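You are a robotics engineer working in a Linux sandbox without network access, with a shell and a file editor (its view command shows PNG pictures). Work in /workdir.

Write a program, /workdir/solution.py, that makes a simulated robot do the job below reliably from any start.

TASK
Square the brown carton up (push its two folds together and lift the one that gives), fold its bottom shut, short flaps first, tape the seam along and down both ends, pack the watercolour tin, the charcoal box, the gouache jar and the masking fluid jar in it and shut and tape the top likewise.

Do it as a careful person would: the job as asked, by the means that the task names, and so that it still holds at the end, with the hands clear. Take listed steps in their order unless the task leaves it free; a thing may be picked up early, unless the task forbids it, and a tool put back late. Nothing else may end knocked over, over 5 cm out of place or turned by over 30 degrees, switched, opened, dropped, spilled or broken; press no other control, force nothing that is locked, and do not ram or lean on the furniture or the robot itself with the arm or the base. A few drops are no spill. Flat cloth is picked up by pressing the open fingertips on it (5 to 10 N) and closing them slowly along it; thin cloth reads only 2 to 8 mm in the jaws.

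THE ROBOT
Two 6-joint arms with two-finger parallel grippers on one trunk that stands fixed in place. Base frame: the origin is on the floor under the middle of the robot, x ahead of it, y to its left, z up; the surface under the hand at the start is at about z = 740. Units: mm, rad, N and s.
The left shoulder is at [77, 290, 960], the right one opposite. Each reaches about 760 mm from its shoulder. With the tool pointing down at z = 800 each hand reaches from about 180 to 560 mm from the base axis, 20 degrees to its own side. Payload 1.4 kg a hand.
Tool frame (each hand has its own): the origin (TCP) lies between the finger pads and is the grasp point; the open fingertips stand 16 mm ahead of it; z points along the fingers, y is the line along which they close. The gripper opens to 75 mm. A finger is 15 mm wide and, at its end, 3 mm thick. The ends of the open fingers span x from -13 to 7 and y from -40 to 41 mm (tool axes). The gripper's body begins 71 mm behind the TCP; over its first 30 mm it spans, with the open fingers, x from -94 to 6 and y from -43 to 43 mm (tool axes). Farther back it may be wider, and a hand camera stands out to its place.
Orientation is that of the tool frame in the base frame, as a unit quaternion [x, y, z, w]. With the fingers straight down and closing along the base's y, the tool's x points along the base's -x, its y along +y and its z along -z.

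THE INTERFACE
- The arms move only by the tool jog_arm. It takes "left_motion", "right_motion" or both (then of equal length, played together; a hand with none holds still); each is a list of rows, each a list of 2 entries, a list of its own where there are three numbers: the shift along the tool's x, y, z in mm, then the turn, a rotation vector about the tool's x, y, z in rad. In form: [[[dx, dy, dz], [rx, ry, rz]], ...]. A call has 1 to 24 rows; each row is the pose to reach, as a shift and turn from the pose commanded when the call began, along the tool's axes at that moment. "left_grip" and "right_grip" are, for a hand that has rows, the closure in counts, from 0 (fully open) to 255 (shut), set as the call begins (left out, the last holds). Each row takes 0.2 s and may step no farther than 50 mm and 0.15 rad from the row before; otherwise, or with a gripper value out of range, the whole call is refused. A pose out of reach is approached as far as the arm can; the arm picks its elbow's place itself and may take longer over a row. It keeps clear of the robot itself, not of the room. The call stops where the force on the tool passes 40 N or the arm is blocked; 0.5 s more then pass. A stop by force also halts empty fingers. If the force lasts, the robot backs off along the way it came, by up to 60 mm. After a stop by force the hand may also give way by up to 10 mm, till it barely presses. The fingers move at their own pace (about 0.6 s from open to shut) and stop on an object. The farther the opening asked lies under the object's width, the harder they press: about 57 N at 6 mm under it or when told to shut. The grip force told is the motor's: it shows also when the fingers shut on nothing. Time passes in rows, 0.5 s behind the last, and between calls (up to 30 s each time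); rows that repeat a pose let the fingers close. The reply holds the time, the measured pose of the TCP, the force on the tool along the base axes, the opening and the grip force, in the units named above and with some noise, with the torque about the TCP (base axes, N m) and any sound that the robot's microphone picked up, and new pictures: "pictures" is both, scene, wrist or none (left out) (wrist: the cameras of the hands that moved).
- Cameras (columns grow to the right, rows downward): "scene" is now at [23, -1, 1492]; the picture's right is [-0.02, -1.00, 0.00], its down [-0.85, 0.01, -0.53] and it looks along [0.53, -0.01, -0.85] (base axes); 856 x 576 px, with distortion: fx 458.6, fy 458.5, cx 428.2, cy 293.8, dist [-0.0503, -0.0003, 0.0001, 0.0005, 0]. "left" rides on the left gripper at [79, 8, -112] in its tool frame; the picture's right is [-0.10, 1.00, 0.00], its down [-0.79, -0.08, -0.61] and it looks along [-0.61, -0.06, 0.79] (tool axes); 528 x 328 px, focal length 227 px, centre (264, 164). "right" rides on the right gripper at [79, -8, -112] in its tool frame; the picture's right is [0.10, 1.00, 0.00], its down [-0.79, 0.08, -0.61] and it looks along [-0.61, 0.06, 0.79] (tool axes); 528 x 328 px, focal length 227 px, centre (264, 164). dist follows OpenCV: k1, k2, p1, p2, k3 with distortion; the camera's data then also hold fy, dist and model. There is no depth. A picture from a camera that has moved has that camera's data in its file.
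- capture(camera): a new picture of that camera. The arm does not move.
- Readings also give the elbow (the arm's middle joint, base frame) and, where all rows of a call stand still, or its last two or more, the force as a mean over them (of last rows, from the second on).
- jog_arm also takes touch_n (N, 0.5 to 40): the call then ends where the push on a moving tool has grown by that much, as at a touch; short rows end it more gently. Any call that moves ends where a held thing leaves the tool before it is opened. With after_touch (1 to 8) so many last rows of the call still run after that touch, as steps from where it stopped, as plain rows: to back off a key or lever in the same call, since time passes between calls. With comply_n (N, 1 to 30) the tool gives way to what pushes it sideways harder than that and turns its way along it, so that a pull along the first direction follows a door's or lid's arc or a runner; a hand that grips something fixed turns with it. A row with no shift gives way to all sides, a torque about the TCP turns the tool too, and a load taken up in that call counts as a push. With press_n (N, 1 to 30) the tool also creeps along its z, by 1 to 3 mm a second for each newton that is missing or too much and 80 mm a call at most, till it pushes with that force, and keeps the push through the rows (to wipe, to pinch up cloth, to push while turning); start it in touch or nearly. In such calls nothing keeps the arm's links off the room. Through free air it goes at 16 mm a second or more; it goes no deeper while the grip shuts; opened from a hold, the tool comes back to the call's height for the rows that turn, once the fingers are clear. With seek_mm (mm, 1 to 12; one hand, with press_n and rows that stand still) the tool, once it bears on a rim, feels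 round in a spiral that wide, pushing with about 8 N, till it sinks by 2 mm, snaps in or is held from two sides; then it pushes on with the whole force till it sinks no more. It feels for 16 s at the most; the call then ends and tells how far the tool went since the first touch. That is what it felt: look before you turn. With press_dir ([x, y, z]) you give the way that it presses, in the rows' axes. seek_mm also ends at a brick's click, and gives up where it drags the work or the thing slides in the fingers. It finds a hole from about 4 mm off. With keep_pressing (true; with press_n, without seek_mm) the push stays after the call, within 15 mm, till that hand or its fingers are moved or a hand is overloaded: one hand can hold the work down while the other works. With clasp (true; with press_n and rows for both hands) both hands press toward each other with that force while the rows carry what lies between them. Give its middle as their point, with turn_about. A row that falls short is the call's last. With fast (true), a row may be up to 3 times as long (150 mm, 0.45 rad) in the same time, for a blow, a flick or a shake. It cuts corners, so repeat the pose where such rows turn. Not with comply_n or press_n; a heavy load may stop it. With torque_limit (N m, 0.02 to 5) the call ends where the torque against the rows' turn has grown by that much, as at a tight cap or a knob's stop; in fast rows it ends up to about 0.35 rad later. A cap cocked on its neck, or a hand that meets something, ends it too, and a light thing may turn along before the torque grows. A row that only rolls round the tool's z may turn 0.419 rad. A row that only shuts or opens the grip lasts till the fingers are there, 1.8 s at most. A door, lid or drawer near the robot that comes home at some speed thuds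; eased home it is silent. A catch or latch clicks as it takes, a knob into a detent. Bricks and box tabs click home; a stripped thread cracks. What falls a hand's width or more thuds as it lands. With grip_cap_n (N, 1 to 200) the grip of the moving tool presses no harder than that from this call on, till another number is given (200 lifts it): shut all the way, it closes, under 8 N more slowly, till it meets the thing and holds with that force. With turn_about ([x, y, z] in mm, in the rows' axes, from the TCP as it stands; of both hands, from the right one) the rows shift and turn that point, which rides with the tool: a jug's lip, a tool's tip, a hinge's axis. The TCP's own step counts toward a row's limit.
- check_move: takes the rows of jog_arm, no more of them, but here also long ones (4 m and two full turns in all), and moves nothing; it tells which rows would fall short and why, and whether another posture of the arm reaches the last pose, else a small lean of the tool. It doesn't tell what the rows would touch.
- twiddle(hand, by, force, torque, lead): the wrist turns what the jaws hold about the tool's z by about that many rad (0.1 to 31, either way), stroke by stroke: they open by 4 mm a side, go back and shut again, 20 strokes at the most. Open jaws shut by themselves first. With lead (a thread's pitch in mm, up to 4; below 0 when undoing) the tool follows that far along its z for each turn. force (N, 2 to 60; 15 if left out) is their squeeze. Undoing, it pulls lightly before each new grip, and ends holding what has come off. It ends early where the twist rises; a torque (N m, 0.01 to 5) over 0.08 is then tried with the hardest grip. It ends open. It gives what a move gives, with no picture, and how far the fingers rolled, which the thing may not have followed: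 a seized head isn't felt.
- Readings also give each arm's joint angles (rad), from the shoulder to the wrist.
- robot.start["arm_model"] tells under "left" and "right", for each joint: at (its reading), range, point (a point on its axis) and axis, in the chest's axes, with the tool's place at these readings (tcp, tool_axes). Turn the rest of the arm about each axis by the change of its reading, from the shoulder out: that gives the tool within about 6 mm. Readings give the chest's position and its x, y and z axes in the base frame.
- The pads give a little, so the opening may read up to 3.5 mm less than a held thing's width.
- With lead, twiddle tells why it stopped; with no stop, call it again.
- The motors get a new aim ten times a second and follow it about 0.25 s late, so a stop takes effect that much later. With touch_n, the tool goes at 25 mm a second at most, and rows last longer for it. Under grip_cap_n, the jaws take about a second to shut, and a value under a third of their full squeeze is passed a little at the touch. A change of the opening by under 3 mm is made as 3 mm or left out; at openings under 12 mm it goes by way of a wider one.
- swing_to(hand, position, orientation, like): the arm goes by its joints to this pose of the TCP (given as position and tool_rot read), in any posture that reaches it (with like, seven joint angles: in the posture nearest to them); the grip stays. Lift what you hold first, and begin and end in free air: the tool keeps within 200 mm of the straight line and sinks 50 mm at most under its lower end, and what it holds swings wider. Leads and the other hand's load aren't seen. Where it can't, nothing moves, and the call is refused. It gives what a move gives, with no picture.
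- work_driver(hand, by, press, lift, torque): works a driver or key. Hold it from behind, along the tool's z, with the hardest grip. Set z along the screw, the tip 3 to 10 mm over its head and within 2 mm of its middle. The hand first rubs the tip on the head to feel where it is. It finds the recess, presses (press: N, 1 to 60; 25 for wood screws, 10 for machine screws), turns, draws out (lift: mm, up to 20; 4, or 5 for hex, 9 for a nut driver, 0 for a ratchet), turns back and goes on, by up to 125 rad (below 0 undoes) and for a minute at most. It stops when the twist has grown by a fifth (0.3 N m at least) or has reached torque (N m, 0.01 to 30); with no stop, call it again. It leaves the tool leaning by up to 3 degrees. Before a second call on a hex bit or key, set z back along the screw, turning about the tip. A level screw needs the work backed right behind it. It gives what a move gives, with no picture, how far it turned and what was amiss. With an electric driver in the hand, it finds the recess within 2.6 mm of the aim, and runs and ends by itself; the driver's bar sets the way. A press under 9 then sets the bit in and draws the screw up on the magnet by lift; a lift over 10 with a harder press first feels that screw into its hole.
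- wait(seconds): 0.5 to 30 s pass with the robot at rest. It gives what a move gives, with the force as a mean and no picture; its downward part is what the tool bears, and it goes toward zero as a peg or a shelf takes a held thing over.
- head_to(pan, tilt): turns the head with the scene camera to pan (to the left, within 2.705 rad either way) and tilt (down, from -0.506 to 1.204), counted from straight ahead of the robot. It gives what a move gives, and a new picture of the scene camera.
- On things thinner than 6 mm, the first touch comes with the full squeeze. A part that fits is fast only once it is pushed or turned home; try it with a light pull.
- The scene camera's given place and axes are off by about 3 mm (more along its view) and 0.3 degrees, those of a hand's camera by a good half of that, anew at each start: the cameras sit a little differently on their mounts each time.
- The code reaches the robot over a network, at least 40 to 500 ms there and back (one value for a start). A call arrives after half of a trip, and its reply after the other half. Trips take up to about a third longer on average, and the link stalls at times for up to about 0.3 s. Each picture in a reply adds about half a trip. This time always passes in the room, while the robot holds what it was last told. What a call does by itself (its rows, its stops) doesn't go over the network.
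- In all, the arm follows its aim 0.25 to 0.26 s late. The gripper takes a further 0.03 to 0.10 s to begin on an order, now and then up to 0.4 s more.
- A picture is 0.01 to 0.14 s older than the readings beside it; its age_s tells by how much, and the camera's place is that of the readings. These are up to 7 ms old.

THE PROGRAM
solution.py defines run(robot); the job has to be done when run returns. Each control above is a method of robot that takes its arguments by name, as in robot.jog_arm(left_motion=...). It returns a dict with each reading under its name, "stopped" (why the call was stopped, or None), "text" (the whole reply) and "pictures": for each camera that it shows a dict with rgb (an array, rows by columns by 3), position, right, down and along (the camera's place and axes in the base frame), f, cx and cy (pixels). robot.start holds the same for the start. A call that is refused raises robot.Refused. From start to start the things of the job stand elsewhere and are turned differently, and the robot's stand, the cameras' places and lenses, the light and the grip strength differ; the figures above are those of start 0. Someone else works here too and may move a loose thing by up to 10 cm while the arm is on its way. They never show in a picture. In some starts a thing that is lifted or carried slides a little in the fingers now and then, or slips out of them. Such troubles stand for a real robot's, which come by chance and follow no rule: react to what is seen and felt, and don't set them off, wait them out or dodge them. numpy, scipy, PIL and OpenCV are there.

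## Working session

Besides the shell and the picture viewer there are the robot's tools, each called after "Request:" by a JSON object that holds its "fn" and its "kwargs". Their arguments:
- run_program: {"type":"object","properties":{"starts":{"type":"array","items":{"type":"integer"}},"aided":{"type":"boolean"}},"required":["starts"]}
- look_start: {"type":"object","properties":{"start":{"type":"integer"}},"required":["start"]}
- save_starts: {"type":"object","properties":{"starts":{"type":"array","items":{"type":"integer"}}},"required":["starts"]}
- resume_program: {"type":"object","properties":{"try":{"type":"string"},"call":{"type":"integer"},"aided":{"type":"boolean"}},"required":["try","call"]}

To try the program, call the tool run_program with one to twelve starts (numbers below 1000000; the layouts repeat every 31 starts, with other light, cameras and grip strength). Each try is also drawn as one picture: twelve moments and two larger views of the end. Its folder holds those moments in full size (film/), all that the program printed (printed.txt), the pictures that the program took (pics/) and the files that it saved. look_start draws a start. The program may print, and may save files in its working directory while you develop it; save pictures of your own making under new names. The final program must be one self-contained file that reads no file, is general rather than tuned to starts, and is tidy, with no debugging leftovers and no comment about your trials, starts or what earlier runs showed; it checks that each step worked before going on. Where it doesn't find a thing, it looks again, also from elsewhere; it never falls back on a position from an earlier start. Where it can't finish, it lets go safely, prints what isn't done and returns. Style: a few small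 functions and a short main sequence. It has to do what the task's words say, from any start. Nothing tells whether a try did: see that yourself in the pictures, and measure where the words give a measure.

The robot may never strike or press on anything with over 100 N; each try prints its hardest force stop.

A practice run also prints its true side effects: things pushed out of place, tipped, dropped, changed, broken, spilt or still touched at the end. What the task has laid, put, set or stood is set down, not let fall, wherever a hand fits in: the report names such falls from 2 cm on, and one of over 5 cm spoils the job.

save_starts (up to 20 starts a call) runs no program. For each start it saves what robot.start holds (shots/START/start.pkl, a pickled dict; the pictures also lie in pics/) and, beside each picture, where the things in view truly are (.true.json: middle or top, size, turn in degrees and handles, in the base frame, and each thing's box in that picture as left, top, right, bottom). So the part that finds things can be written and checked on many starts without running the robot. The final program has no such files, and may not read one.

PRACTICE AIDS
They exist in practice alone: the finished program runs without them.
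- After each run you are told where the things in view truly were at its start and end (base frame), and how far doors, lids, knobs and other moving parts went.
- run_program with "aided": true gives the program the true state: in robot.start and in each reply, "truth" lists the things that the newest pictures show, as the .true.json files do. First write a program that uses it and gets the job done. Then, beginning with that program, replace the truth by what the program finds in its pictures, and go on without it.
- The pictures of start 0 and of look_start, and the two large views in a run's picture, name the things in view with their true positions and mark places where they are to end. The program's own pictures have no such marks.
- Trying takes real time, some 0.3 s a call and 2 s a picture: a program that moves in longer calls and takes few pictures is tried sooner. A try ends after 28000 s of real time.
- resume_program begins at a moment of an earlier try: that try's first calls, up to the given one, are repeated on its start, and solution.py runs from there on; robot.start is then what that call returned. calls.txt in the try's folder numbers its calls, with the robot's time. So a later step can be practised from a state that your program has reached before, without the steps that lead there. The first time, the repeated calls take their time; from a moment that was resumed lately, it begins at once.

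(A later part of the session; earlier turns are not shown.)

```bash
cd /workdir; cat src/k_tape.py
```

```text
# ---------------------------------------------------------------- taping

GUN_GRASP = shift(-48, -17.5, 25) @ Ry(-15) @ pointing(-UP, x=X)


def gun_parks(rig):
    """Places where the gun lies turned so that the right hand can take it for taping, clear of the carton."""
    boxes = rig.boxes(but=["tape gun"])[1:] + [Box(rig.work @ Rz(55), (-160, 0), (-235, -100), (0, 200))]
    balls, places = np.array(rig.gun.bulk), []
    for x, y, yaw in itertools.product(range(390, 471, 20), range(-510, -400, 20), (50, 60, 70)):
        place = spot(x, y, yaw)
        gap = min((box.distance(at(place, balls[:, :3])) - balls[:, 3]).min() for box in boxes)
        if gap > 0 and x > rig.front + 55 and room(rig, rig.right, place @ GUN_GRASP, "tape gun") > 5:
            places.append((abs(x - 430) / 80 + abs(yaw - 60) / 30 - min(gap, 35) / 20, place))
    return sorted(places, key=lambda place: place[0])


def take_gun(rig):
    """Take the gun for taping; if it doesn't lie right for that, turn it first."""
    hand = rig.right
    if room(rig, hand, rig.gun.frame @ GUN_GRASP, "tape gun") < 0:
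        origin = move_thing(rig, "tape gun", lambda: gun_parks(rig))
        rig.gun_home = origin if abs(yaw_of(origin) - yaw_of(rig.gun_home)) < 30 else rig.gun_home
    approach(rig, "tape gun", lambda: [{hand: hover(rig.gun.frame @ GUN_GRASP)}], 75)
    pick(rig, hand, "tape gun", GUN_GRASP, GUN_GRASP)
    spy(rig, "gun", 0)


def hold_shut(rig):
    """Press both long flaps down with the left hand's open fingers, at the end of the seam that is taped last."""
    def astride(height):
        return {rig.left: fingertip(rig.carton.top, (0, 70, height), pointing(heading(-90, 45), x=-UP), (7, 0, 16))}

    approach(rig, "carton", lambda: [astride(95)], 75)
    rig.move(astride(70), settle=1)
    for height, force, width in ((45, 1, 75), (30, 5, 70), (15, 8, 60), (0, 12, 50)):
        rig.move(astride(height), {rig.left: -force * UP}, step=8, grips={rig.left: width})
    rig.carton.state[6:8] = 90
    if not sight(rig, "carton", [rig.look()], (8, 8, 4, 2), reach=0) or rig.left.pose[2, 3] > rig.left.goal[2, 3] + 12:
        raise Trouble("the flaps aren't held shut")


def hold_aside(rig):
    """Shift the left hand from the seam to the far flap, out of the gun's way."""
    def on_flap(*point):
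        return fingertip(rig.carton.top, point, pointing(heading(-150, 45), x=Y))

    rig.relax({rig.left: up(rig.left.goal, 25)})
    rig.move({rig.left: [on_flap(60, 70, 40), on_flap(52, 20, 15)]}, settle=1, grips={rig.left: 0})
    rig.move({rig.left: on_flap(52, 20, 0)}, step=6, hold=0)
    rig.move({rig.left: rig.left.goal}, {rig.left: -12 * UP})


def lay_tape(rig):
    """Roll the gun up one end wall, along the seam and down the other wall, and part the tape."""
    hand, top = rig.right, rig.carton.top
    hand.point = at(inv(hand.grasp), Gun.ROLLER)

    def pose(y, z, tilt):
        return top @ shift(0, y, z) @ Rx(tilt) @ pointing(-X, x=-UP) @ shift(*-Gun.ROLLER) @ hand.grasp

    def roll(y, z, tilt, along=0, down=0, **options):
        rig.move({hand: pose(y, z, tilt)}, {hand: top[:3, :3] @ (0, along, -down)}, step=6, angle=0.05, **options)
        check_hold(hand)
        spy(rig, "roll", (y, z, tilt, *at(inv(top) @ hand.pose, hand.point)))
        return at(inv(top) @ hand.pose, hand.point)

    def hop(*points):
        rig.relax({hand: [pose(*point) for point in points]}, step=12, settle=1)

    rig.travel({hand: pose(-175, 0, 10)})
    rig.heard.clear()
    hop((-132, -48, 10))
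    roll(-114, -48, 10, 1)
    start = roll(-114, -48, 10, 5.5, hold=3)[1] + 19
    for z in range(-16, 5, 4):
        if roll(-114, z, 10, 4.5)[2] > -12:
            break
    if "rip" not in rig.heard:
        raise Trouble("no tape comes off the roll")
    hop((-124, -5, 10), (-120, 26, 5), (start, 24, 5))
    roll(start, 12, 5, 0, 1)
    roll(start, 12, 5, 0, 5)
    roll(-15, 12, -10, 0.5, 5)
    hold_aside(rig)
    roll(50, 12, -30, 0.5, 5)
    roll(start + 175, 12, -50, 0.5, 4.5)
    level = roll(start + 191, 12, -56, 0.5, 3.5)[2] - 12
    hop((start + 195, level + 26, -56), (start + 226, level + 22, -56))
    hop((start + 224, level - 11, -56))
    roll(start + 209, level - 11, -56, -1)
    roll(start + 209, level - 11, -56, -5.5, hold=2)
    roll(start + 209, level - 48, -56, -5.5)
    roll(start + 209, level - 9, -56, -3)
    roll(start + 228, level - 9, -56)
    rig.move({hand: [pose(140, 50, -25), pose(-100, 80, 0)]})
    spy(rig, "parted", 0)


def tape_shows(view, frame):
    """How much warmer the middle of a stretch of the tape's way looks than the card on either side."""
    middle, sides = (view.project(at(frame, patch(xs, (-3, 0, 3), 0))) for xs in (range(-12, 13, 6), (-52, -40, 40, 52)))
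    if unit(view.camera[:3, 3] - frame[:3, 3]) @ frame[:3, 2] < 0.2 or not view.visible(middle).all():
        return 0
    beside = view.sample(view.colours["warm"], sides)[view.visible(sides)]
    return np.median(view.sample(view.colours["warm"], middle)) - np.median(beside) if len(beside) > 3 else 0


def check_tape(rig):
    """Look whether the tape runs all along the seam and down both end walls."""
    if not flaps_at(rig, LONG, 90, 50):
        raise Trouble("the tape doesn't hold the flaps shut")
    views = [rig.look()]
    approach(rig, "carton", lambda: [above(rig, *standing_clasp(rig, rig.carton.frame))], 12)
    views += [rig.look(arm) for arm in rig.arms]
    stretches = [shift(y=y) for y in range(-90, 91, 20)]
    stretches += [shift(0, 103 * side, z) @ Rx(-90 * side) for side in (1, -1) for z in (-14, -31)]
    shows = [max(tape_shows(view, rig.carton.top @ stretch) for view in views) for stretch in stretches]
    spy(rig, "tape", shows)
    if min(shows) < 0.15:
        raise Trouble("the tape has a gap")


def tape_seam(rig):
    flaps_at(rig, LONG, 50, 90)
    swivel(rig, 53)
    take_gun(rig)
    hold_shut(rig)
    lay_tape(rig)
    rig.relax({rig.left: up(rig.left.goal, 60)})
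    put(rig, rig.right, rig.gun.frame)
    rig.right.point = TIP
    check_tape(rig)


def return_gun(rig):
    move_thing(rig, "tape gun", lambda: [(0, rig.gun_home)])
    rig.stand_aside()
    if not near(find(rig, "tape gun").frame, rig.gun_home, 25, 0.3):
        raise Trouble("the tape gun isn't back in its place")
```

```bash
cd /workdir; cat src/h_square.py src/i_turn.py src/j_flaps.py; cat x/ed.py x/core.py; cat x/dry2.py
```

```text
# ---------------------------------------------------------------- squaring the carton up

def flat_way(rig):
    """The frames that the flat carton passes as it is slid, and then turned, to where both hands reach its folds."""
    now = rig.carton.frame
    depth = max(121 * cos(a) + 172 * abs(sin(a)) for a in np.linspace(0, yaw_of(now), 7))
    middle = min(rig.work[0, 3], rig.back - depth - 20), np.clip(rig.gun_home[1, 3] + 370, -230, -85)
    slid, turned = spot(*middle, yaw_of(now)), spot(*middle)
    return [blend(A, B, s) for A, B in ((now, slid), (slid, turned)) for s in np.linspace(0, 1, 7)]


def work_zone(rig):
    """The room that the standing carton takes as it is turned, and what it will put out of reach behind it."""
    behind = [Box(np.eye(4), (x, 1000), (-400, y), (0, 999)) for x, y in ((690, 0), (520, -70))]
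    return [Box(rig.work @ Rz(yaw), (-75, 75), (-105, 105), (0, 240)) for yaw in (-15, 0, 20, 40, 60, 80)] + behind


def flat_zone(rig):
    """The room that the flat carton takes on its way, and the left hand at its fold."""
    way = flat_way(rig)
    return [Box(F, (-121, 121), (-172, 172), (0, 15)) for F in way] + [Box(way[-1], (-10, 100), (0, 280), (0, 99))]


def place_flat(rig):
    """Clear the items away and slide the flat carton into place: with both hands, where the left one reaches it."""
    def choose():
        frames = [F for F in flat_way(rig) if abs(wrap(yaw_of(F) - rig.carton.state[2])) < 45]
        halfway = inv(blend(frames[0], frames[-1], 0.5))[:3, :3]
        poses = {arm: touching(rig, arm, "carton", halfway @ (-10, 95 * arm.side, 11), frames) for arm in rig.arms}
        if any(T is None for T in poses.values()):
            frames = frames[:7]
            poses = {rig.right: touching(rig, rig.right, "carton", (0, 0, 11), frames)}
        if poses[rig.right] is None:
            raise Trouble("no hand can slide the carton")
        return {arm: hover(frames[0] @ poses[arm]) if arm in poses else ASIDE for arm in rig.arms}, poses, frames

    for _ in range(6):
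        clear(rig, work_zone(rig) + flat_zone(rig), 10)
        if near(rig.carton.frame, flat_way(rig)[-1], 15, 0.13):
            return
        _, poses, frames = approach(rig, "carton", choose, 75)
        drag(rig, "carton", poses, frames, 6)
        rig.carton.expect(frames[-1])
        find(rig, "carton")
    raise Trouble("the flat carton can't be slid into place")


def feel_table(rig, poses):
    """Touch the table with the shut fingertips, and correct the arms' heights by it."""
    rig.move(poses, step=12)
    rig.move({arm: up(T, 730 - at(T, TIP)[2]) for arm, T in poses.items()}, step=5, hold=2)
    for arm in poses:
        arm.base = up(arm.base, TABLE - at(arm.pose, patch((-13, 7), (-3, 3), 16))[:, 2].min())
        arm.goal = arm.frames(arm.want)[-1]


def open_up(rig):
    """Push the two folds together, lift the right one, and bend the walls past square so that they spring back to it.

    A fold gives only when pushed on its seam. With one finger on the table, each hand's upper finger is just that high."""
    carton, left, right = rig.carton, rig.left, rig.right
    edge = {left: (0, -3, 16), right: (0, 6.5, 16)}

    def finger(arm, y, z, tilt):
        return fingertip(carton.frame, (0, y, z), Rx(-arm.side * tilt) @ pointing(-UP, y=Y), edge[arm])

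    def at_folds(gap, height=0):
        return {left: finger(left, 170.5 + gap, 3 + height, 30), right: finger(right, -170.5 - gap, 8.5 + height, 40)}

    def on_wall(angle, radius, gap):
        inward, height = arc(angle - 90, radius, gap)
        return finger(right, inward - 30, height + 3.6, 40)

    def squeeze(angle, force, down):
        diagonal = carton.frame[:3, :3] @ unit([0, 200 + 140 * cos(angle), -140 * sin(angle)])
        return {left: -max(force - 6, 0.6 * force) * diagonal * (1, 1, 0) - down * UP,
                right: force * diagonal - 2 * UP * (angle == 0)}

    def shear(*stages):
        for angle, force, radius, gap, tilt in stages:
            rig.move({left: finger(left, 170.5, 6 * sin(tilt), tilt), right: on_wall(angle, radius, gap)},
                     squeeze(angle, force, 5 + force / 5), step=8)
            spy(rig, "square", angle)
        return np.linalg.norm(at(left.pose, edge[left]) - at(right.pose, edge[right]))

    approach(rig, "carton", lambda: [at_folds(15, 55)], {left: 0, right: 7})
    feel_table(rig, at_folds(15, 8))
    rig.move(at_folds(15, 8), step=12)
    rig.move(at_folds(9, 1), step=5, settle=1)
    rig.move(at_folds(0), squeeze(0, 3, 1), step=5)
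    rig.move(at_folds(0), squeeze(0, 3, 10))
    rig.move(at_folds(0), squeeze(0, 24, 10))
    flat = shear((7, 28, 140, 0, 30))
    if shear((13, 24, 140, 0, 30), (20, 17, 140, 0, 30), (30, 12, 140, 0, 30), (42, 9, 140, 0, 30)) > flat - 3:
        shear((7, 10, 140, 0, 30))
        rig.relax(at_folds(15, 8), step=8)
        raise Trouble("the folds don't give")
    shear((60, 6, 140, 0, 30), (80, 4, 138, 1, 36), (95, 2, 135, 2, 45), (110, 1.5, 130, 2, 52), (120, 1, 124, 2, 54))
    rig.relax({left: [finger(left, 205, 40, 54), finger(left, 280, 180, 50)]})
    rig.move({right: [on_wall(angle, 118, 2) for angle in (130, 140, 150)]}, step=10, hold=2)
    spy(rig, "square", 150)
    rig.relax({right: [finger(right, y, z, 40) for y, z in ((45, 112), (15, 147), (-20, 187))]}, step=15)
    carton.expect(carton.frame @ shift(y=72))


def square_up(rig):
    for _ in range(3):
        shape = judge(rig, *((angle, 0, 0, 0, 0, 0) for angle in (2, 85, 60, 40, 22)))
        if rig.carton.state[3] > 72:
            return
        if shape:
            break
        place_flat(rig)
        open_up(rig)
    raise Trouble("the carton isn't square")


# ---------------------------------------------------------------- moving the carton between both hands

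def clasping(rig, frame, pitches, toes, gap=0):
    """Both hands with their fingers aslant on the end walls, on either side of a frame's origin."""
    poses = {}
    for arm, pitch, toe in zip(rig.arms, pitches, toes):
        along = heading(0, pitch)
        hand = pointing(sin(toe) * along - arm.side * cos(toe) * Y, x=np.cross(Y, along))
        contact = -1, -9 * np.sign(hand[:3, 1] @ along), 14
        poses[arm] = arm.eased(fingertip(frame, (0, arm.side * (103 + gap), 0), hand, contact))
    return poses


def above(rig, frame, pitches, toes):
    """Both hands clear of the end walls and looking at them."""
    return clasping(rig, up(frame, 60), np.where(np.greater(pitches, 90), 60, pitches), np.add(toes, 10), 40)


def standing_clasp(rig, frame, lift=0):
    """The frame between the fingertips, and the hands' pitches and toes, that hold the standing carton at a frame."""
    turned = np.clip(yaw_of(frame) / 55, 0, 1)
    pitches = 45 + (40 if rig.carton.state[8] == 3 else 15) * turned, 40 - 12 * turned
    return up(frame, rig.carton.top[2, 3] - TABLE - 37 + lift), pitches, (50 + 8 * turned,) * 2


def carry(rig, way, force):
    """Clasp the carton and move it. way() lists the frames between the fingertips, with the hands' pitches and toes."""
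    def squeeze(frame):
        return rig.both(lambda side: -side * force * frame[:3, 1])

    clear(rig, work_zone(rig), 0)
    approach(rig, "carton", lambda: [above(rig, *way()[0])], 12)
    stages = way()
    rig.move(clasping(rig, *stages[0], 14), settle=1)
    rig.move(clasping(rig, *stages[0]), step=5, hold=0)
    rig.move(clasping(rig, *stages[0]), squeeze(stages[0][0]), hold=2)
    for stage in stages[1:]:
        rig.move(clasping(rig, *stage), squeeze(stage[0]), step=12, hold=0)
        spy(rig, "carry", 0)
        if np.linalg.norm(at(rig.left.pose, TIP) - at(rig.right.pose, TIP)) < 180:
            raise Trouble("the carton has slipped from between the hands")
    rig.relax(clasping(rig, *stages[-1], 25), step=12)
    rig.move(above(rig, *stages[-1]))


def tip_over(rig, turns):
    """Give the carton a quarter turn away from the robot, and set it down at the work place."""
    carton = rig.carton

    def way():
        corners = at(inv(carton.frame), np.vstack(carton.parts(carton.state)))
        pivot = corners[:, 2].max() - 37
        end = rig.work @ shift(pivot - carton.middle(carton.state))
        stages = [(0, 0)] + [(angle, 14 + angle / 6) for angle in range(0, 91, 15)] + [(90, -3)]
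        return [(up(blend(carton.frame, end, angle / 90), lift - at(Ry(angle), corners - pivot * UP)[:, 2].min()),
                 [24 + angle * 74 / 90] * 2, (48, 48)) for angle, lift in stages]

    shapes = [(88, 0, 0, 0, 0, turns), (88, *[90 * (turns == 2)] * 4, turns - 1)]
    for _ in range(3):
        if judge(rig, *shapes) == 0:
            return
        carry(rig, way, 10)
        carton.expect(rig.work)
    raise Trouble("the carton can't be tipped over")


def swivel(rig, yaw):
    """Slide the standing carton to the work place, turned by this angle."""
    carton, goal = rig.carton, rig.work @ Rz(yaw)

    def way():
        stages = [(0, 0)] + [(share, 4) for share in np.linspace(0, 1, 6)[1:]] + [(1, -1)]
        return [standing_clasp(rig, blend(carton.frame, goal, share), lift) for share, lift in stages]

    for _ in range(3):
        if near(carton.frame, goal, 22, 0.14):
            return
        carry(rig, way, 7.5)
        carton.expect(goal)
        find(rig, "carton")
    raise Trouble("the carton can't be turned")


def lead_by_flap(rig, place):
    """Slide and turn the open carton with the right hand, by its near long flap."""
    carton, hand, goal = rig.carton, rig.right, place(rig)

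    def pinch(frame):
        inward, height = arc(carton.state[7], 54, 0)
        return frame @ shift(inward - 72, 0, carton.top[2, 3] - TABLE + height) @ lean(0, 25, x=-Y)

    for _ in range(3):
        if near(carton.frame, goal, 22, 0.14):
            return
        approach(rig, "carton", lambda: [{hand: up(pinch(carton.frame), 65), rig.left: ASIDE}], 50)
        rig.move({hand: pinch(carton.frame)}, step=15)
        rig.grip({hand: 0})
        if not 1 < hand.width < 8:
            raise Trouble("the fingers missed the flap")
        rig.move({hand: [pinch(blend(carton.frame, goal, s)) for s in np.linspace(0, 1, 8)]}, step=14, angle=0.07, settle=1)
        rig.grip({hand: 50})
        rig.move({hand: up(pinch(goal), 65)})
        carton.expect(goal)
        find(rig, "carton")
    raise Trouble("the carton can't be slid into place")


# ---------------------------------------------------------------- the flaps

SHORT, LONG = 4, 6


def arc(angle, radius, gap):
    """How far inward and upward of its hinge a point lies that keeps a gap behind a folded flap."""
    return radius * sin(angle) - gap * cos(angle), radius * cos(angle) + gap * sin(angle)


def at_short_flaps(rig, inward, height, tilt, roll=0):
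    """Both hands at the short flaps. A roll of 90 turns the fingers' straight backs to the end walls."""
    return rig.both(lambda side: fingertip(rig.carton.top, (roll / 4 - 12, side * (101 - inward), height - 6),
                                           lean(15 - roll / 18, -side * tilt, x=heading(180 - side * roll, 0)), (-3, 0, 16)))


def on_short_flaps(rig, angle, force):
    return rig.both(lambda side: force * rig.carton.frame[:3, :3] @ (0, -side * cos(angle), -sin(angle)))


def flaps_at(rig, pair, *angles):
    """Look at the carton; tells whether both flaps of a pair stand at the first of the angles rather than another."""
    shapes = np.tile(rig.carton.state[3:], (len(angles) ** 2, 1))
    shapes[:, pair - 3:pair - 1] = list(itertools.product(angles, repeat=2))
    return judge(rig, *shapes) == 0


def open_short_flaps(rig):
    """Bend the short flaps outward, to make room for the hand."""
    flaps_at(rig, SHORT, 0, -57)
    approach(rig, "carton", lambda: [at_short_flaps(rig, 26, 110, 10)], 0)
    rig.move(at_short_flaps(rig, 24, 55, 10), settle=1)
    for angle, force in ((0, 1), (-25, 3), (-55, 4), (-85, 4), (-112, 4)):
        rig.move(at_short_flaps(rig, *arc(angle, 55, -4), 10), on_short_flaps(rig, angle, -force), step=12, hold=0)
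    spy(rig, "open", 0)
    rig.relax(at_short_flaps(rig, *arc(-60, 55, -4), 10), step=15, hold=0)
    rig.move(at_short_flaps(rig, -15, 105, 10))
    if not flaps_at(rig, SHORT, -57, 0):
        raise Trouble("a short flap doesn't stay open")


def true_up(rig):
    """Pinch both short flaps with the hands held square, which squares the standing carton's walls."""
    def astride(height):
        return rig.both(lambda side: rig.carton.top @ shift(0, side * 102, height) @ lean(15, 0))

    approach(rig, "carton", lambda: [astride(105)], 50)
    rig.move(astride(46), step=15, settle=1)
    rig.grip(dict.fromkeys(rig.arms, 0))
    rig.move(astride(46), settle=1)
    spy(rig, "true", 0)
    rig.grip(dict.fromkeys(rig.arms, 50))
    rig.move(astride(105))
    rig.carton.state[3] = 88
    if not flaps_at(rig, SHORT, 0, 92) or abs(rig.carton.state[3] - 90) > 8:
        raise Trouble("the carton's walls are askew")


def fold_short_flaps(rig):
    """Fold both short flaps in, and so far down that they spring back to level."""
    def at_angle(angle, gap=0):
        tilt = np.interp(angle, (-60, 0, 100, 120, 140, 165), (55, 36, 36, 32, 26, 16))
        roll = np.interp(angle, (10, 90), (0, 90))
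        gap += 2 + 3 * cos(roll) + 10 * sin(roll) * abs(cos(angle + tilt))
        return *arc(angle, np.interp(angle, (-30, 40), (47, 56)), gap), tilt, roll

    start = -57 * (rig.carton.state[8] == 3)
    flaps_at(rig, SHORT, start, -25, 92)
    if abs(rig.carton.state[3] - 90) > 5.5 and not rig.carton.state[4:6].any():
        true_up(rig)
    outward, low, tilt, _ = at_angle(start, 19)
    approach(rig, "carton", lambda: [at_short_flaps(rig, outward - 22, low + 30, tilt)], 0)
    rig.move(at_short_flaps(rig, outward, low, tilt), settle=1)
    for angle in *np.linspace(start, 120, 7), 140, 155, 165:
        rig.move(at_short_flaps(rig, *at_angle(angle)), on_short_flaps(rig, angle, 3.5 * (angle > start)),
                 step=12, angle=0.14, hold=2 * (angle == 165))
    spy(rig, "shorts", 0)
    if max(np.hypot(*(arm.pose - arm.goal)[1:3, 3]) for arm in rig.arms) > 16:
        raise Trouble("the short flaps don't go down")
    for angle, force in ((140, 2), (115, 1), (92, 0)):
        rig.move(at_short_flaps(rig, *at_angle(angle)), on_short_flaps(rig, angle, force), step=7, hold=0)
    rig.move(at_short_flaps(rig, 35, 90, 40, 90))
    spy(rig, "shorts", 1)
    if not flaps_at(rig, SHORT, 92, -40):
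        raise Trouble("a short flap doesn't stay shut")


def fold_long_flaps(rig):
    """Fold both long flaps down at once; they spring half way back.

    The fingertips slide on the card, so each pushes square to its flap, and the carton is watched since it shifts."""
    carton = rig.carton

    def at_flaps(inward, height, along):
        return rig.both(lambda side: fingertip(carton.top, (side * (inward - 71), side * along, height - 2),
                                               lean(20, -side * 54, x=side * Y)))

    def reached(arm):
        x, _, z = at(inv(carton.top) @ arm.pose, (0, 0, 16))
        return np.degrees(np.arctan2(arm.side * x + 71, z + 2) + 6 / max(np.hypot(arm.side * x + 71, z + 2), 30))

    def fold_to(angle, angles, forces):
        across = {arm: carton.frame[:3, :3] @ (arm.side * cos(a), 0, -sin(a)) for arm, a in angles.items()}
        rig.move(at_flaps(*arc(angle, 54, 6), np.interp(angle, (0, 50, 90), (-9, 0, 7))),
                 {arm: forces[arm] * across[arm] for arm in rig.arms}, step=10)
        spy(rig, "longs", (round(angle), *(round(reached(arm)) for arm in rig.arms), *carton.state[:3].round()))
        return {arm: (arm.goal - arm.pose)[:3, 3] @ across[arm] for arm in rig.arms}

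    flaps_at(rig, LONG, 0, 40)
    if not near(carton.frame, rig.work, 60, 0.25):
        swivel(rig, 0)
    approach(rig, "carton", lambda: [at_flaps(-24, 98, 20)], 0)
    rig.move(at_flaps(-22, 56, -9), settle=1)
    for angle, force in (0, 1), (8, 4), (18, 5.5), (30, 6.5):
        forces = dict.fromkeys(rig.arms, force)
        lags = fold_to(angle, dict.fromkeys(rig.arms, angle), forces)
    for _ in range(12):
        carton.state[6:8] = np.clip([reached(rig.right), reached(rig.left)], 0, 90)
        sight(rig, "carton", [rig.look()], (8, 5, 3, 0, 0, 0, 6, 6), reach=0)
        angles = {arm: reached(arm) for arm in rig.arms}
        if min(angles.values()) > 82:
            break
        aim = min(min(angles.values()) + 15, 93)
        forces = {arm: np.clip(forces[arm] + 0.15 * lags[arm], 3, 11) for arm in rig.arms}
        lags = fold_to(aim, {arm: (angles[arm] + aim) / 2 for arm in rig.arms}, forces)
        if max(apart(arm.pose, arm.goal)[0] for arm in rig.arms) > 30:
            raise Trouble("the long flaps jam")
    else:
        raise Trouble("the long flaps don't go down")
    fold_to(93, dict.fromkeys(rig.arms, 88), dict.fromkeys(rig.arms, 8))
    rig.relax(at_flaps(42, 78, 18), step=12, hold=0)
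    rig.move(at_flaps(25, 90, 110))
    if not flaps_at(rig, LONG, 50, 0):
        raise Trouble("a long flap doesn't stay bent")
def sub(p,*pairs):
    s=open('/workdir/src/'+p).read()
    for a,b in zip(pairs[::2],pairs[1::2]):
        if isinstance(a,tuple):
            i=s.index(a[0]); j=s.index(a[1],i+1) if a[1] else len(s); s=s[:i]+b+s[j:]
        else:
            assert s.count(a)==1,(p,a,s.count(a)); s=s.replace(a,b)
    open('/workdir/src/'+p,'w').write(s)
# offline import of the program's parts
import glob,sys,pickle,json
for _f in sorted(glob.glob('/workdir/src/[a-z]_*.py')): exec(compile(open(_f).read(),_f,'exec'))
from PIL import Image,ImageDraw
print=_print
def loadpic(f):
    f=f[:-4] if f.endswith('.png') else f
    c=json.load(open(f+'.json')); c['rgb']=np.array(Image.open(f+'.png').convert('RGB')); return c
def devlog(run): return pickle.load(open((glob.glob(f'/workdir/runs/{run}')+glob.glob(f'/workdir/runs/{run}_*'))[0]+'/dev.pkl','rb'))
def rundir(run): return (glob.glob(f'/workdir/runs/{run}')+glob.glob(f'/workdir/runs/{run}_*'))[0]
def sheet(ims,cols,out='/workdir/x/a.png',scale=1):
    ims=[cv2.resize(i,None,fx=scale,fy=scale,interpolation=cv2.INTER_AREA) if scale!=1 else i for i in ims]
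    ims=[np.dstack([i]*3) if i.ndim==2 else i for i in ims]
    h,w=max(i.shape[0] for i in ims),max(i.shape[1] for i in ims); S=np.zeros((h*-(-len(ims)//cols),w*cols,3),np.uint8)
    for k,i in enumerate(ims): S[k//cols*h:k//cols*h+i.shape[0],k%cols*w:k%cols*w+i.shape[1]]=i
    Image.fromarray(S).save(out)
SURVEY=(0,1,2,3,4,5,7,8,10,12,14,19)
def truths(log):
    T={}
    for l in log:
        for t in l[3].get('truth',[]): T[t['name'].replace('brown carton ','')]=t
    return T
def true_states(T):
    o={}
    t=T['inside']; m=np.array([*t['top'][:2],0.])+45*heading(t['yaw']+90,0)+70*heading(t['yaw'],0); o['carton']=[m[0],m[1],t['yaw']+90]
    for k,n,d in (('gun','red tape gun',0),('watercolour tin',)*2+(90,),('charcoal box',)*2+(90,),('gouache jar',)*2+(0,),('masking fluid jar',)*2+(0,),('leaflet','carton leaflet',90)):
        if n in T: o[k]=[*T[n]['centre'][:2],T[n]['yaw']+d]
    return o
def draw(rgb,view,camera,parts,colour=None,k=1):
    places=outline(view,camera,parts)
    for p in view.project(points_at(parts,places),camera): cv2.circle(rgb,tuple(np.int32((p+.5)*k)),1,(0,255,0),-1)
def arms_at(reading):
    arms=Arm('left'),Arm('right')
    for a in arms: a.read(reading)
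    return arms
def pictures(d):
    log=pickle.load(open(d+'/dev.pkl','rb'))['log']; out=[]; last=None
    F=[f for f in sorted(glob.glob(d+'/pics/*.png'),key=lambda f:int(os.path.basename(f).split('_')[0])) if not os.path.basename(f).startswith('000')]
    for n,name,kw,r in log:
        if 'left_width' in r: last=r
        if name in ('capture','head_to'):
            f=F.pop(0); assert f.endswith(kw.get('camera','scene')+'.png'),(f,kw); out.append((n,kw.get('camera','scene'),f,last,r))
    return out,log
def survey_pics(s,run='063'):
    P,log=pictures(f'/workdir/runs/{run}_start{s}')
    return [(c,loadpic(f),last) for n,c,f,last,r in P],truths(log)
def fake(n):
    st=pickle.load(open(f'/workdir/shots/{n}/start.pkl','rb')); tr=pickle.load(open('/workdir/x/lay.pkl','rb'))[n]
    class Ro: start=st
    rig=Rig(Ro()); fx,ly=tr['edges']; rig.front=50*round(fx/50); rig.left_edge=50*round(ly/50)
    if n in (6,15,17,20,27): rig.front,rig.left_edge={6:(250,250),15:(200,150),17:(250,200),20:(250,150),27:(350,350)}[n]
    tr.setdefault('gun',[rig.front+220,rig.left_edge-790,10]); tr['tape gun']=tr['gun']
    for k,t in rig.things.items(): t.state[:3]=tr[k]; rig.known.add(k)
    l=tr.get('leaflet',[rig.front+480,tr['carton'][1],0]); sheet_=spot(*l)@shift(-96)
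    rig.fixed+=[Box(sheet_@Ry(29.5),(-4,200),(-215,215),(-10,310)),Box(np.eye(4),(rig.front+85,1200),(-1500,rig.left_edge-960),(0,930))]
    rig.fixed[1].span[0,1]=180
    for a in rig.arms: a.q=ASIDE.copy(); a.anchor(); a.rest()
    rig.back=at(sheet_,patch([0],(-210,210),0))[:,0].min(); rig.gun_home=rig.things['tape gun'].frame
    rig.work=spot(max(410,rig.front+70),np.clip(rig.gun_home[1,3]+420,-125,-40))
    return rig
def mkview(rig,pic,cam,arm):
    table=patch(range(380,600,10),range(-650,130,10),TABLE); bare=np.min([b.distance(table) for b in rig.boxes()[1:]],0)>25
    return View(pic,cam,rig.arms,table[bare],(arm or rig).table_colours)
# kinematic dry run of the whole job on true layouts, with collision warnings: dry2.py n [n...]
import core,sys,time
from core import *
core.DRY=True; P=core._print
def fakeshove(rig,name,*a):
    shove(rig,name,*a); t=rig.things[name]; sh=at(inv(t.frame),(60,300,0)); side=np.sign(sh[1]); end=-np.sign(sh[0])
    t.expect(t.frame@shift(-end*34)@Rz(-35*side*end)@shift(end*34)); P('shove',name)
def go(n):
    rig=fake(n); st=rig.robot.start; clock=[0]; warn={}; now=['']
    class R:
        start=st; Refused=ZeroDivisionError
        def __getattr__(s,k):
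            def f(**kw):
                clock[0]+=0.2*max([len(v) for k,v in kw.items() if 'motion' in k]+[0])+.7
                for a in rig.arms:
                    if a.name+'_grip' in kw:
                        a.width=75*(1-kw[a.name+'_grip']/255); fr=sys._getframe(); names=[]
                        while fr: names.append(fr.f_code.co_name); fr=fr.f_back
                        if 'pick' in names: a.width=min((t for k,t in rig.things.items() if k!='carton'),key=lambda t:np.hypot(*(t.state[:2]-a.goal[:2,3]))).width-1
                        elif {'lead_by_flap','true_up'}&set(names) and a.width<1: a.width=3
                    a.q=a.want
                return dict(stopped=None,heard='rip, rip, rip')
            return f
    rig.robot=R(); rig.look=lambda arm=None:None
    def sight(rig,name,*a,**k): rig.known.add(name); return 1
    def judge(rig,*shapes):
        fr=sys._getframe(1); k=fr.f_code.co_name; i=0
        if k in('square_up','tip_over'): i=(fr.f_locals['_']>0)==(k=='square_up')
        rig.stand_aside(); rig.carton.state=np.r_[rig.carton.state[:3],shapes[int(i)]]; return int(i)
    core.judge=judge; core.shove=fakeshove; core.tape_shows=lambda *a:1; core.sight=sight; core.feel_table=lambda rig,poses: rig.move(poses); core.print=lambda *a,**k:None
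    old=core.Arm.aim
    def aim(a,T):
        r=old(a,T); fr=sys._getframe(); names=[]
        while fr: names.append(fr.f_code.co_name); fr=fr.f_back
        where=next(k for k in names if k not in ('aim','move','relax','grip','follow','<dictcomp>','<listcomp>','roll','shear','stand_aside','first_end','seam','last_end','cover'))
        def note(k,v,lim):
            key=now[0],where,a.name[0],k
            if v<lim and v<warn.get(key,(99,))[0]: warn[key]=(round(float(v),2 if k=='slack' else None),[int(x) for x in T[:3,3]])
        note('slack',a.slack(T),0.03)
        if where!='travel':
            c,rad=a.balls(a.want); c,rad=c[3:],rad[3:]
            for k,b in zip(('trunk','pole','shL','shR','leaflet','kit'),rig.fixed[1:]): note(k,(b.distance(c)-rad).min(),5)
            for k in rig.known-{'carton'}:
                if where not in('pick','put') and not rig.things[k].level: note(k[:5],min((b.distance(c)-rad).min() for b in rig.things[k].boxes()),0)
        return r
    core.Arm.aim=aim; t0=time.time()
    try:
        for i,(_,step,*args) in enumerate(STEPS):
            now[0]=i
            if i: step(rig,*args)
    except Trouble as e: warn['FAIL',now[0]]=str(e),[f.name for f in traceback.extract_tb(e.__traceback__)[1:]]
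    core.Arm.aim=old
    P(n,'t=%d cpu %d'%(clock[0],time.time()-t0),'; '.join(' '.join(map(str,k))+' '+str(v) for k,v in warn.items()),flush=True)
for n in sys.argv[1:]: go(int(n))
```

```bash
cd /workdir; cat x/dry3.py; cat x/t22.py; cat x/t29.py; cat x/lg.py; cat x/t30.py; ls runs | tail -30
```

```text
# clearing + packing logic only, with noise: dry3.py seed n...
import core,sys,time
from core import *
core.DRY=True; P=core._print; core.print=lambda *a,**k:None
def fakeshove(rig,name,*a):
    shove(rig,name,*a); t=rig.things[name]; sh=at(inv(t.frame),(60,300,0)); side=np.sign(sh[1]); end=-np.sign(sh[0])
    t.expect(t.frame@shift(-end*34)@Rz(-35*side*end)@shift(end*34)); P('shove',end=' ')
def go(n,seed):
    rig=fake(n); rnd=np.random.default_rng(seed*100+n); log=[]
    if seed:
        for t in rig.things.values(): t.state[:3]+=rnd.normal(0,3,3)
        if seed>2:
            k=ITEMS[rnd.integers(4)]; t=rig.things[k]; s0=t.state.copy()
            for _ in range(200):
                t.state=s0+[*rnd.uniform(50,100)*heading(rnd.uniform(0,360),0)[:2],rnd.normal(0,15)]; R=at(t.frame,t.rim)
                if R[:,0].min()>rig.front+10 and R[:,1].max()<rig.left_edge-10 and min(b.distance(R).min() for b in rig.boxes(but=[k])[1:])>15: break
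            else: t.state=s0
        rig.back+=rnd.normal(0,5)
    def travel(goals,grips=None,**k):
        for a,g in goals.items():
            if g.ndim==2 and a.slack(g)<-.06: raise Trouble('reach %s'%g[:3,3].round())
            q=a.solve(g) if g.ndim==2 else g; a.q=a.want=q; a.goal=a.frames(q)[-1]
    rig.travel=travel; rig.move=lambda ways,*a,**k: travel({x:(w[-1] if isinstance(w,list) else w) for x,w in ways.items()}); rig.look=lambda arm=None:None
    def sight(rig,name,*a,**k): rig.known.add(name); return 1
    core.sight=sight; core.shove=fakeshove; core.shows_in_carton=lambda rig,n,l:setattr(rig.things[n],"level",l) or 1; core.holds=lambda a:True; core.attempt=lambda rig,f,*a:f(rig,*a)
    core.put=lambda rig,arm,place:(log.append(f'{arm.name[0]}:{arm.held.name[:4]}'),put(rig,arm,place))
    t0=time.time()
    try:
        core.place_flat(rig); log.append('|')
        c=rig.carton; c.state=np.r_[0,0,0,89,-57,-57,0,0,3.]; c.expect(packing_place(rig)@shift(*rnd.normal(0,6*bool(seed),2))@Rz(rnd.normal(0,3*bool(seed))))
        rig.gun.expect(spot(430,-470,60))
        for k in ITEMS: core.pack(rig,k)
    except Trouble as e: log.append('FAIL '+str(e))
    P(n,'cpu%d'%(time.time()-t0),' '.join(log),flush=True)
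for n in sys.argv[2:]: go(int(n),int(sys.argv[1]))
# colour counts inside the carton from right-wrist pictures at over_flap; and stance recognition on 076_start8
import core
from core import *
def restore(run,tag):
    D=devlog(run); rig,_=Unpick(D['snaps'][tag][1]); new=the_things()
    for k,t in rig.things.items(): new[k].state,new[k].level=t.state,t.level
    rig.things=new; rig.table_colours=[]
    for a in rig.arms: a.table_colours=[]
    return rig,D
def view(rig,c,f,last):
    for a in rig.arms: a.read(last)
    arm={'left':rig.left,'right':rig.right}.get(c); pic=loadpic(f)
    return mkview(rig,pic,arm.pose@arm.camera if arm else camera_of(pic)@rig.head,arm)
def warm(rig,run,P):
    r0,_=restore(run,'1')
    for n,c,f,last,r in P[:14]:
        if n>2: view(r0,c,f,last)
    rig.table_colours=r0.table_colours
    for a,b in zip(rig.arms,r0.arms): a.table_colours=b.table_colours
if __name__=='__main__':
  for run in ('076_start3','076_start19','076_start22'):
    rig,D=restore(run,'12'); P,log=pictures(rundir(run)); warm(rig,run,P)
    for k in range(11,15):
        a,b=D['snaps'][str(k)][0],D['snaps'][str(k+1)][0]
        n,c,f,last,r=[p for p in P if a<p[0]<=b and p[1]=='right'][-1]
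        v=view(rig,c,f,last); px=v.project(at(rig.carton.frame,patch(range(-62,63,2),range(-92,93,2),30)))
        print(run,k,{h:int(((v.sample(v.colours[h],px)>0.7)&v.visible(px)).sum()) for h in ('blue','black','yellow','pink')},v.visible(px).mean().round(2))
  run='076_start8'; rig,D=restore(run,'11'); P,log=pictures(rundir(run)); warm(rig,run,P); core.spy=lambda r,t,v:print(t,v)
  V={n:view(rig,c,f,last) for n,c,f,last,r in P if n in (415,416,424,427,418)}; print(list(V))
  it=rig.things[ITEMS[0]]; it.state[:2]=509,18
  best_stance(rig,ITEMS[0],[V[415]],300); best_stance(rig,ITEMS[0],[V[415],V[424],V[427]],120)
# worker moves, slides and slips in aided runs
from core import *
I=lambda v:','.join('%d'%round(x) for x in v)
for d in sorted(sum((glob.glob('/workdir/runs/'+p) for p in sys.argv[1:]),[])):
    try: L=pickle.load(open(d+'/dev.pkl','rb'))['log']
    except Exception: continue
    last={}; prev=None; held={}
    for n,k,kw,r in L:
        if 'left_width' not in r: continue
        T={t['name']:t for t in r.get('truth',[]) if any(w in t['name'] for w in ('tin','jar','charcoal','gun'))}
        for h in ('left','right'):
            H=shift(*r[h+'_position']); H[:3,:3]=Rotation.from_quat(r[h+'_tool_rot']).as_matrix()
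            if kw.get(h+'_grip')==255 and 18<r[h+'_width']<56 and T:
                nm=min(T,key=lambda k:np.linalg.norm(np.array(T[k]['centre'])-H[:3,3])); held[h]=[nm,at(inv(H),T[nm]['centre']),H[:3,3],r['clock'],0,H[:3,3]]
            elif h in held:
                nm,rel,p0,t0,path,pl=held[h]; held[h][4]+=np.linalg.norm(H[:3,3]-pl); held[h][5]=H[:3,3]
                if h+'_grip' in kw: del held[h]
                elif 'left the tool' in (r.get('stopped') or '') and h in r['stopped']:
                    print(os.path.basename(d),n,'SLIP',nm[:8],'dt %.1f'%(r['clock']-t0),'moved',I(H[:3,3]-p0),'path %d'%held[h][4],'->',T.get(nm,{}).get('centre'),T.get(nm,{}).get('tilt')); del held[h]
                elif nm in T:
                    e=at(inv(H),T[nm]['centre'])-rel
                    if np.linalg.norm(e)>(16 if 'gun' in nm else 9): print(os.path.basename(d),n,'slide',nm[:8],I(e),'path %d'%held[h][4]); held[h][1]=rel+e
        for nm,t in T.items():
            c=np.array(t['centre'])
            if nm in last and np.linalg.norm(c-last[nm][0])>20 and not any(v[0]==nm for v in held.values()) and not r.get('stopped') and abs(c[2]-last[nm][0][2])<3 and c[2]<772 and n-last[nm][1]<6:
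                h=min(('left','right'),key=lambda h:np.linalg.norm(r[h+'_position']-last[nm][0]))
                print(os.path.basename(d),n,'WORKER',nm[:8],I(c-last[nm][0]),'hand was %d now %d away'%tuple(np.linalg.norm(x[h+'_position']-last[nm][0]) for x in (prev,r)),'t%d'%r['clock'])
            last[nm]=c,n
        prev=r
# lg.py RUN_startN from to : calls with readings
import sys,pickle,numpy as np
L=pickle.load(open(f'/workdir/runs/{sys.argv[1]}/dev.pkl','rb'))['log']
a,b=int(sys.argv[2]),int(sys.argv[3]); I=lambda v:','.join('%d'%round(x) for x in v)
for n,name,kw,r in L:
    if a<=n<=b:
        o=f'{n} {name} {kw or ""}'
        if 'clock' in r: o+=f" t{r['clock']:.0f}"+''.join(f" | {h[0]} {I(r[h+'_position'])} F {I(r[h+'_contact_force'])} w{r[h+'_width']:.1f} g{r[h+'_grip_force']:.0f}" for h in ('left','right') if h+'_position' in r and (len(sys.argv)<5 or h[0] in sys.argv[4]))
        print(o,r.get('heard') or '',r.get('stopped') or '')
# t30.py RUN n... : pictures by call number
from core import *
P,log=pictures(rundir(sys.argv[1])); ims=[]
for k in map(int,sys.argv[2:]):
    n,c,f,last,r=next(p for p in P if p[0]>=k); im=loadpic(f)['rgb']; print(n,c)
    ims.append(im[60:460,220:856] if c=='scene' else im)
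sheet(ims,3,scale=.85)
073_start1
074_start0
074_start11
074_start12
074_start19
074_start22
074_start27
074_start3
074_start8
075_start11
076_start1
076_start11
076_start12
076_start14
076_start19
076_start22
076_start25
076_start27
076_start3
076_start8
077_start1
077_start11
077_start12
077_start14
077_start2
077_start20
077_start24
077_start25
077_start6
077_start8
```

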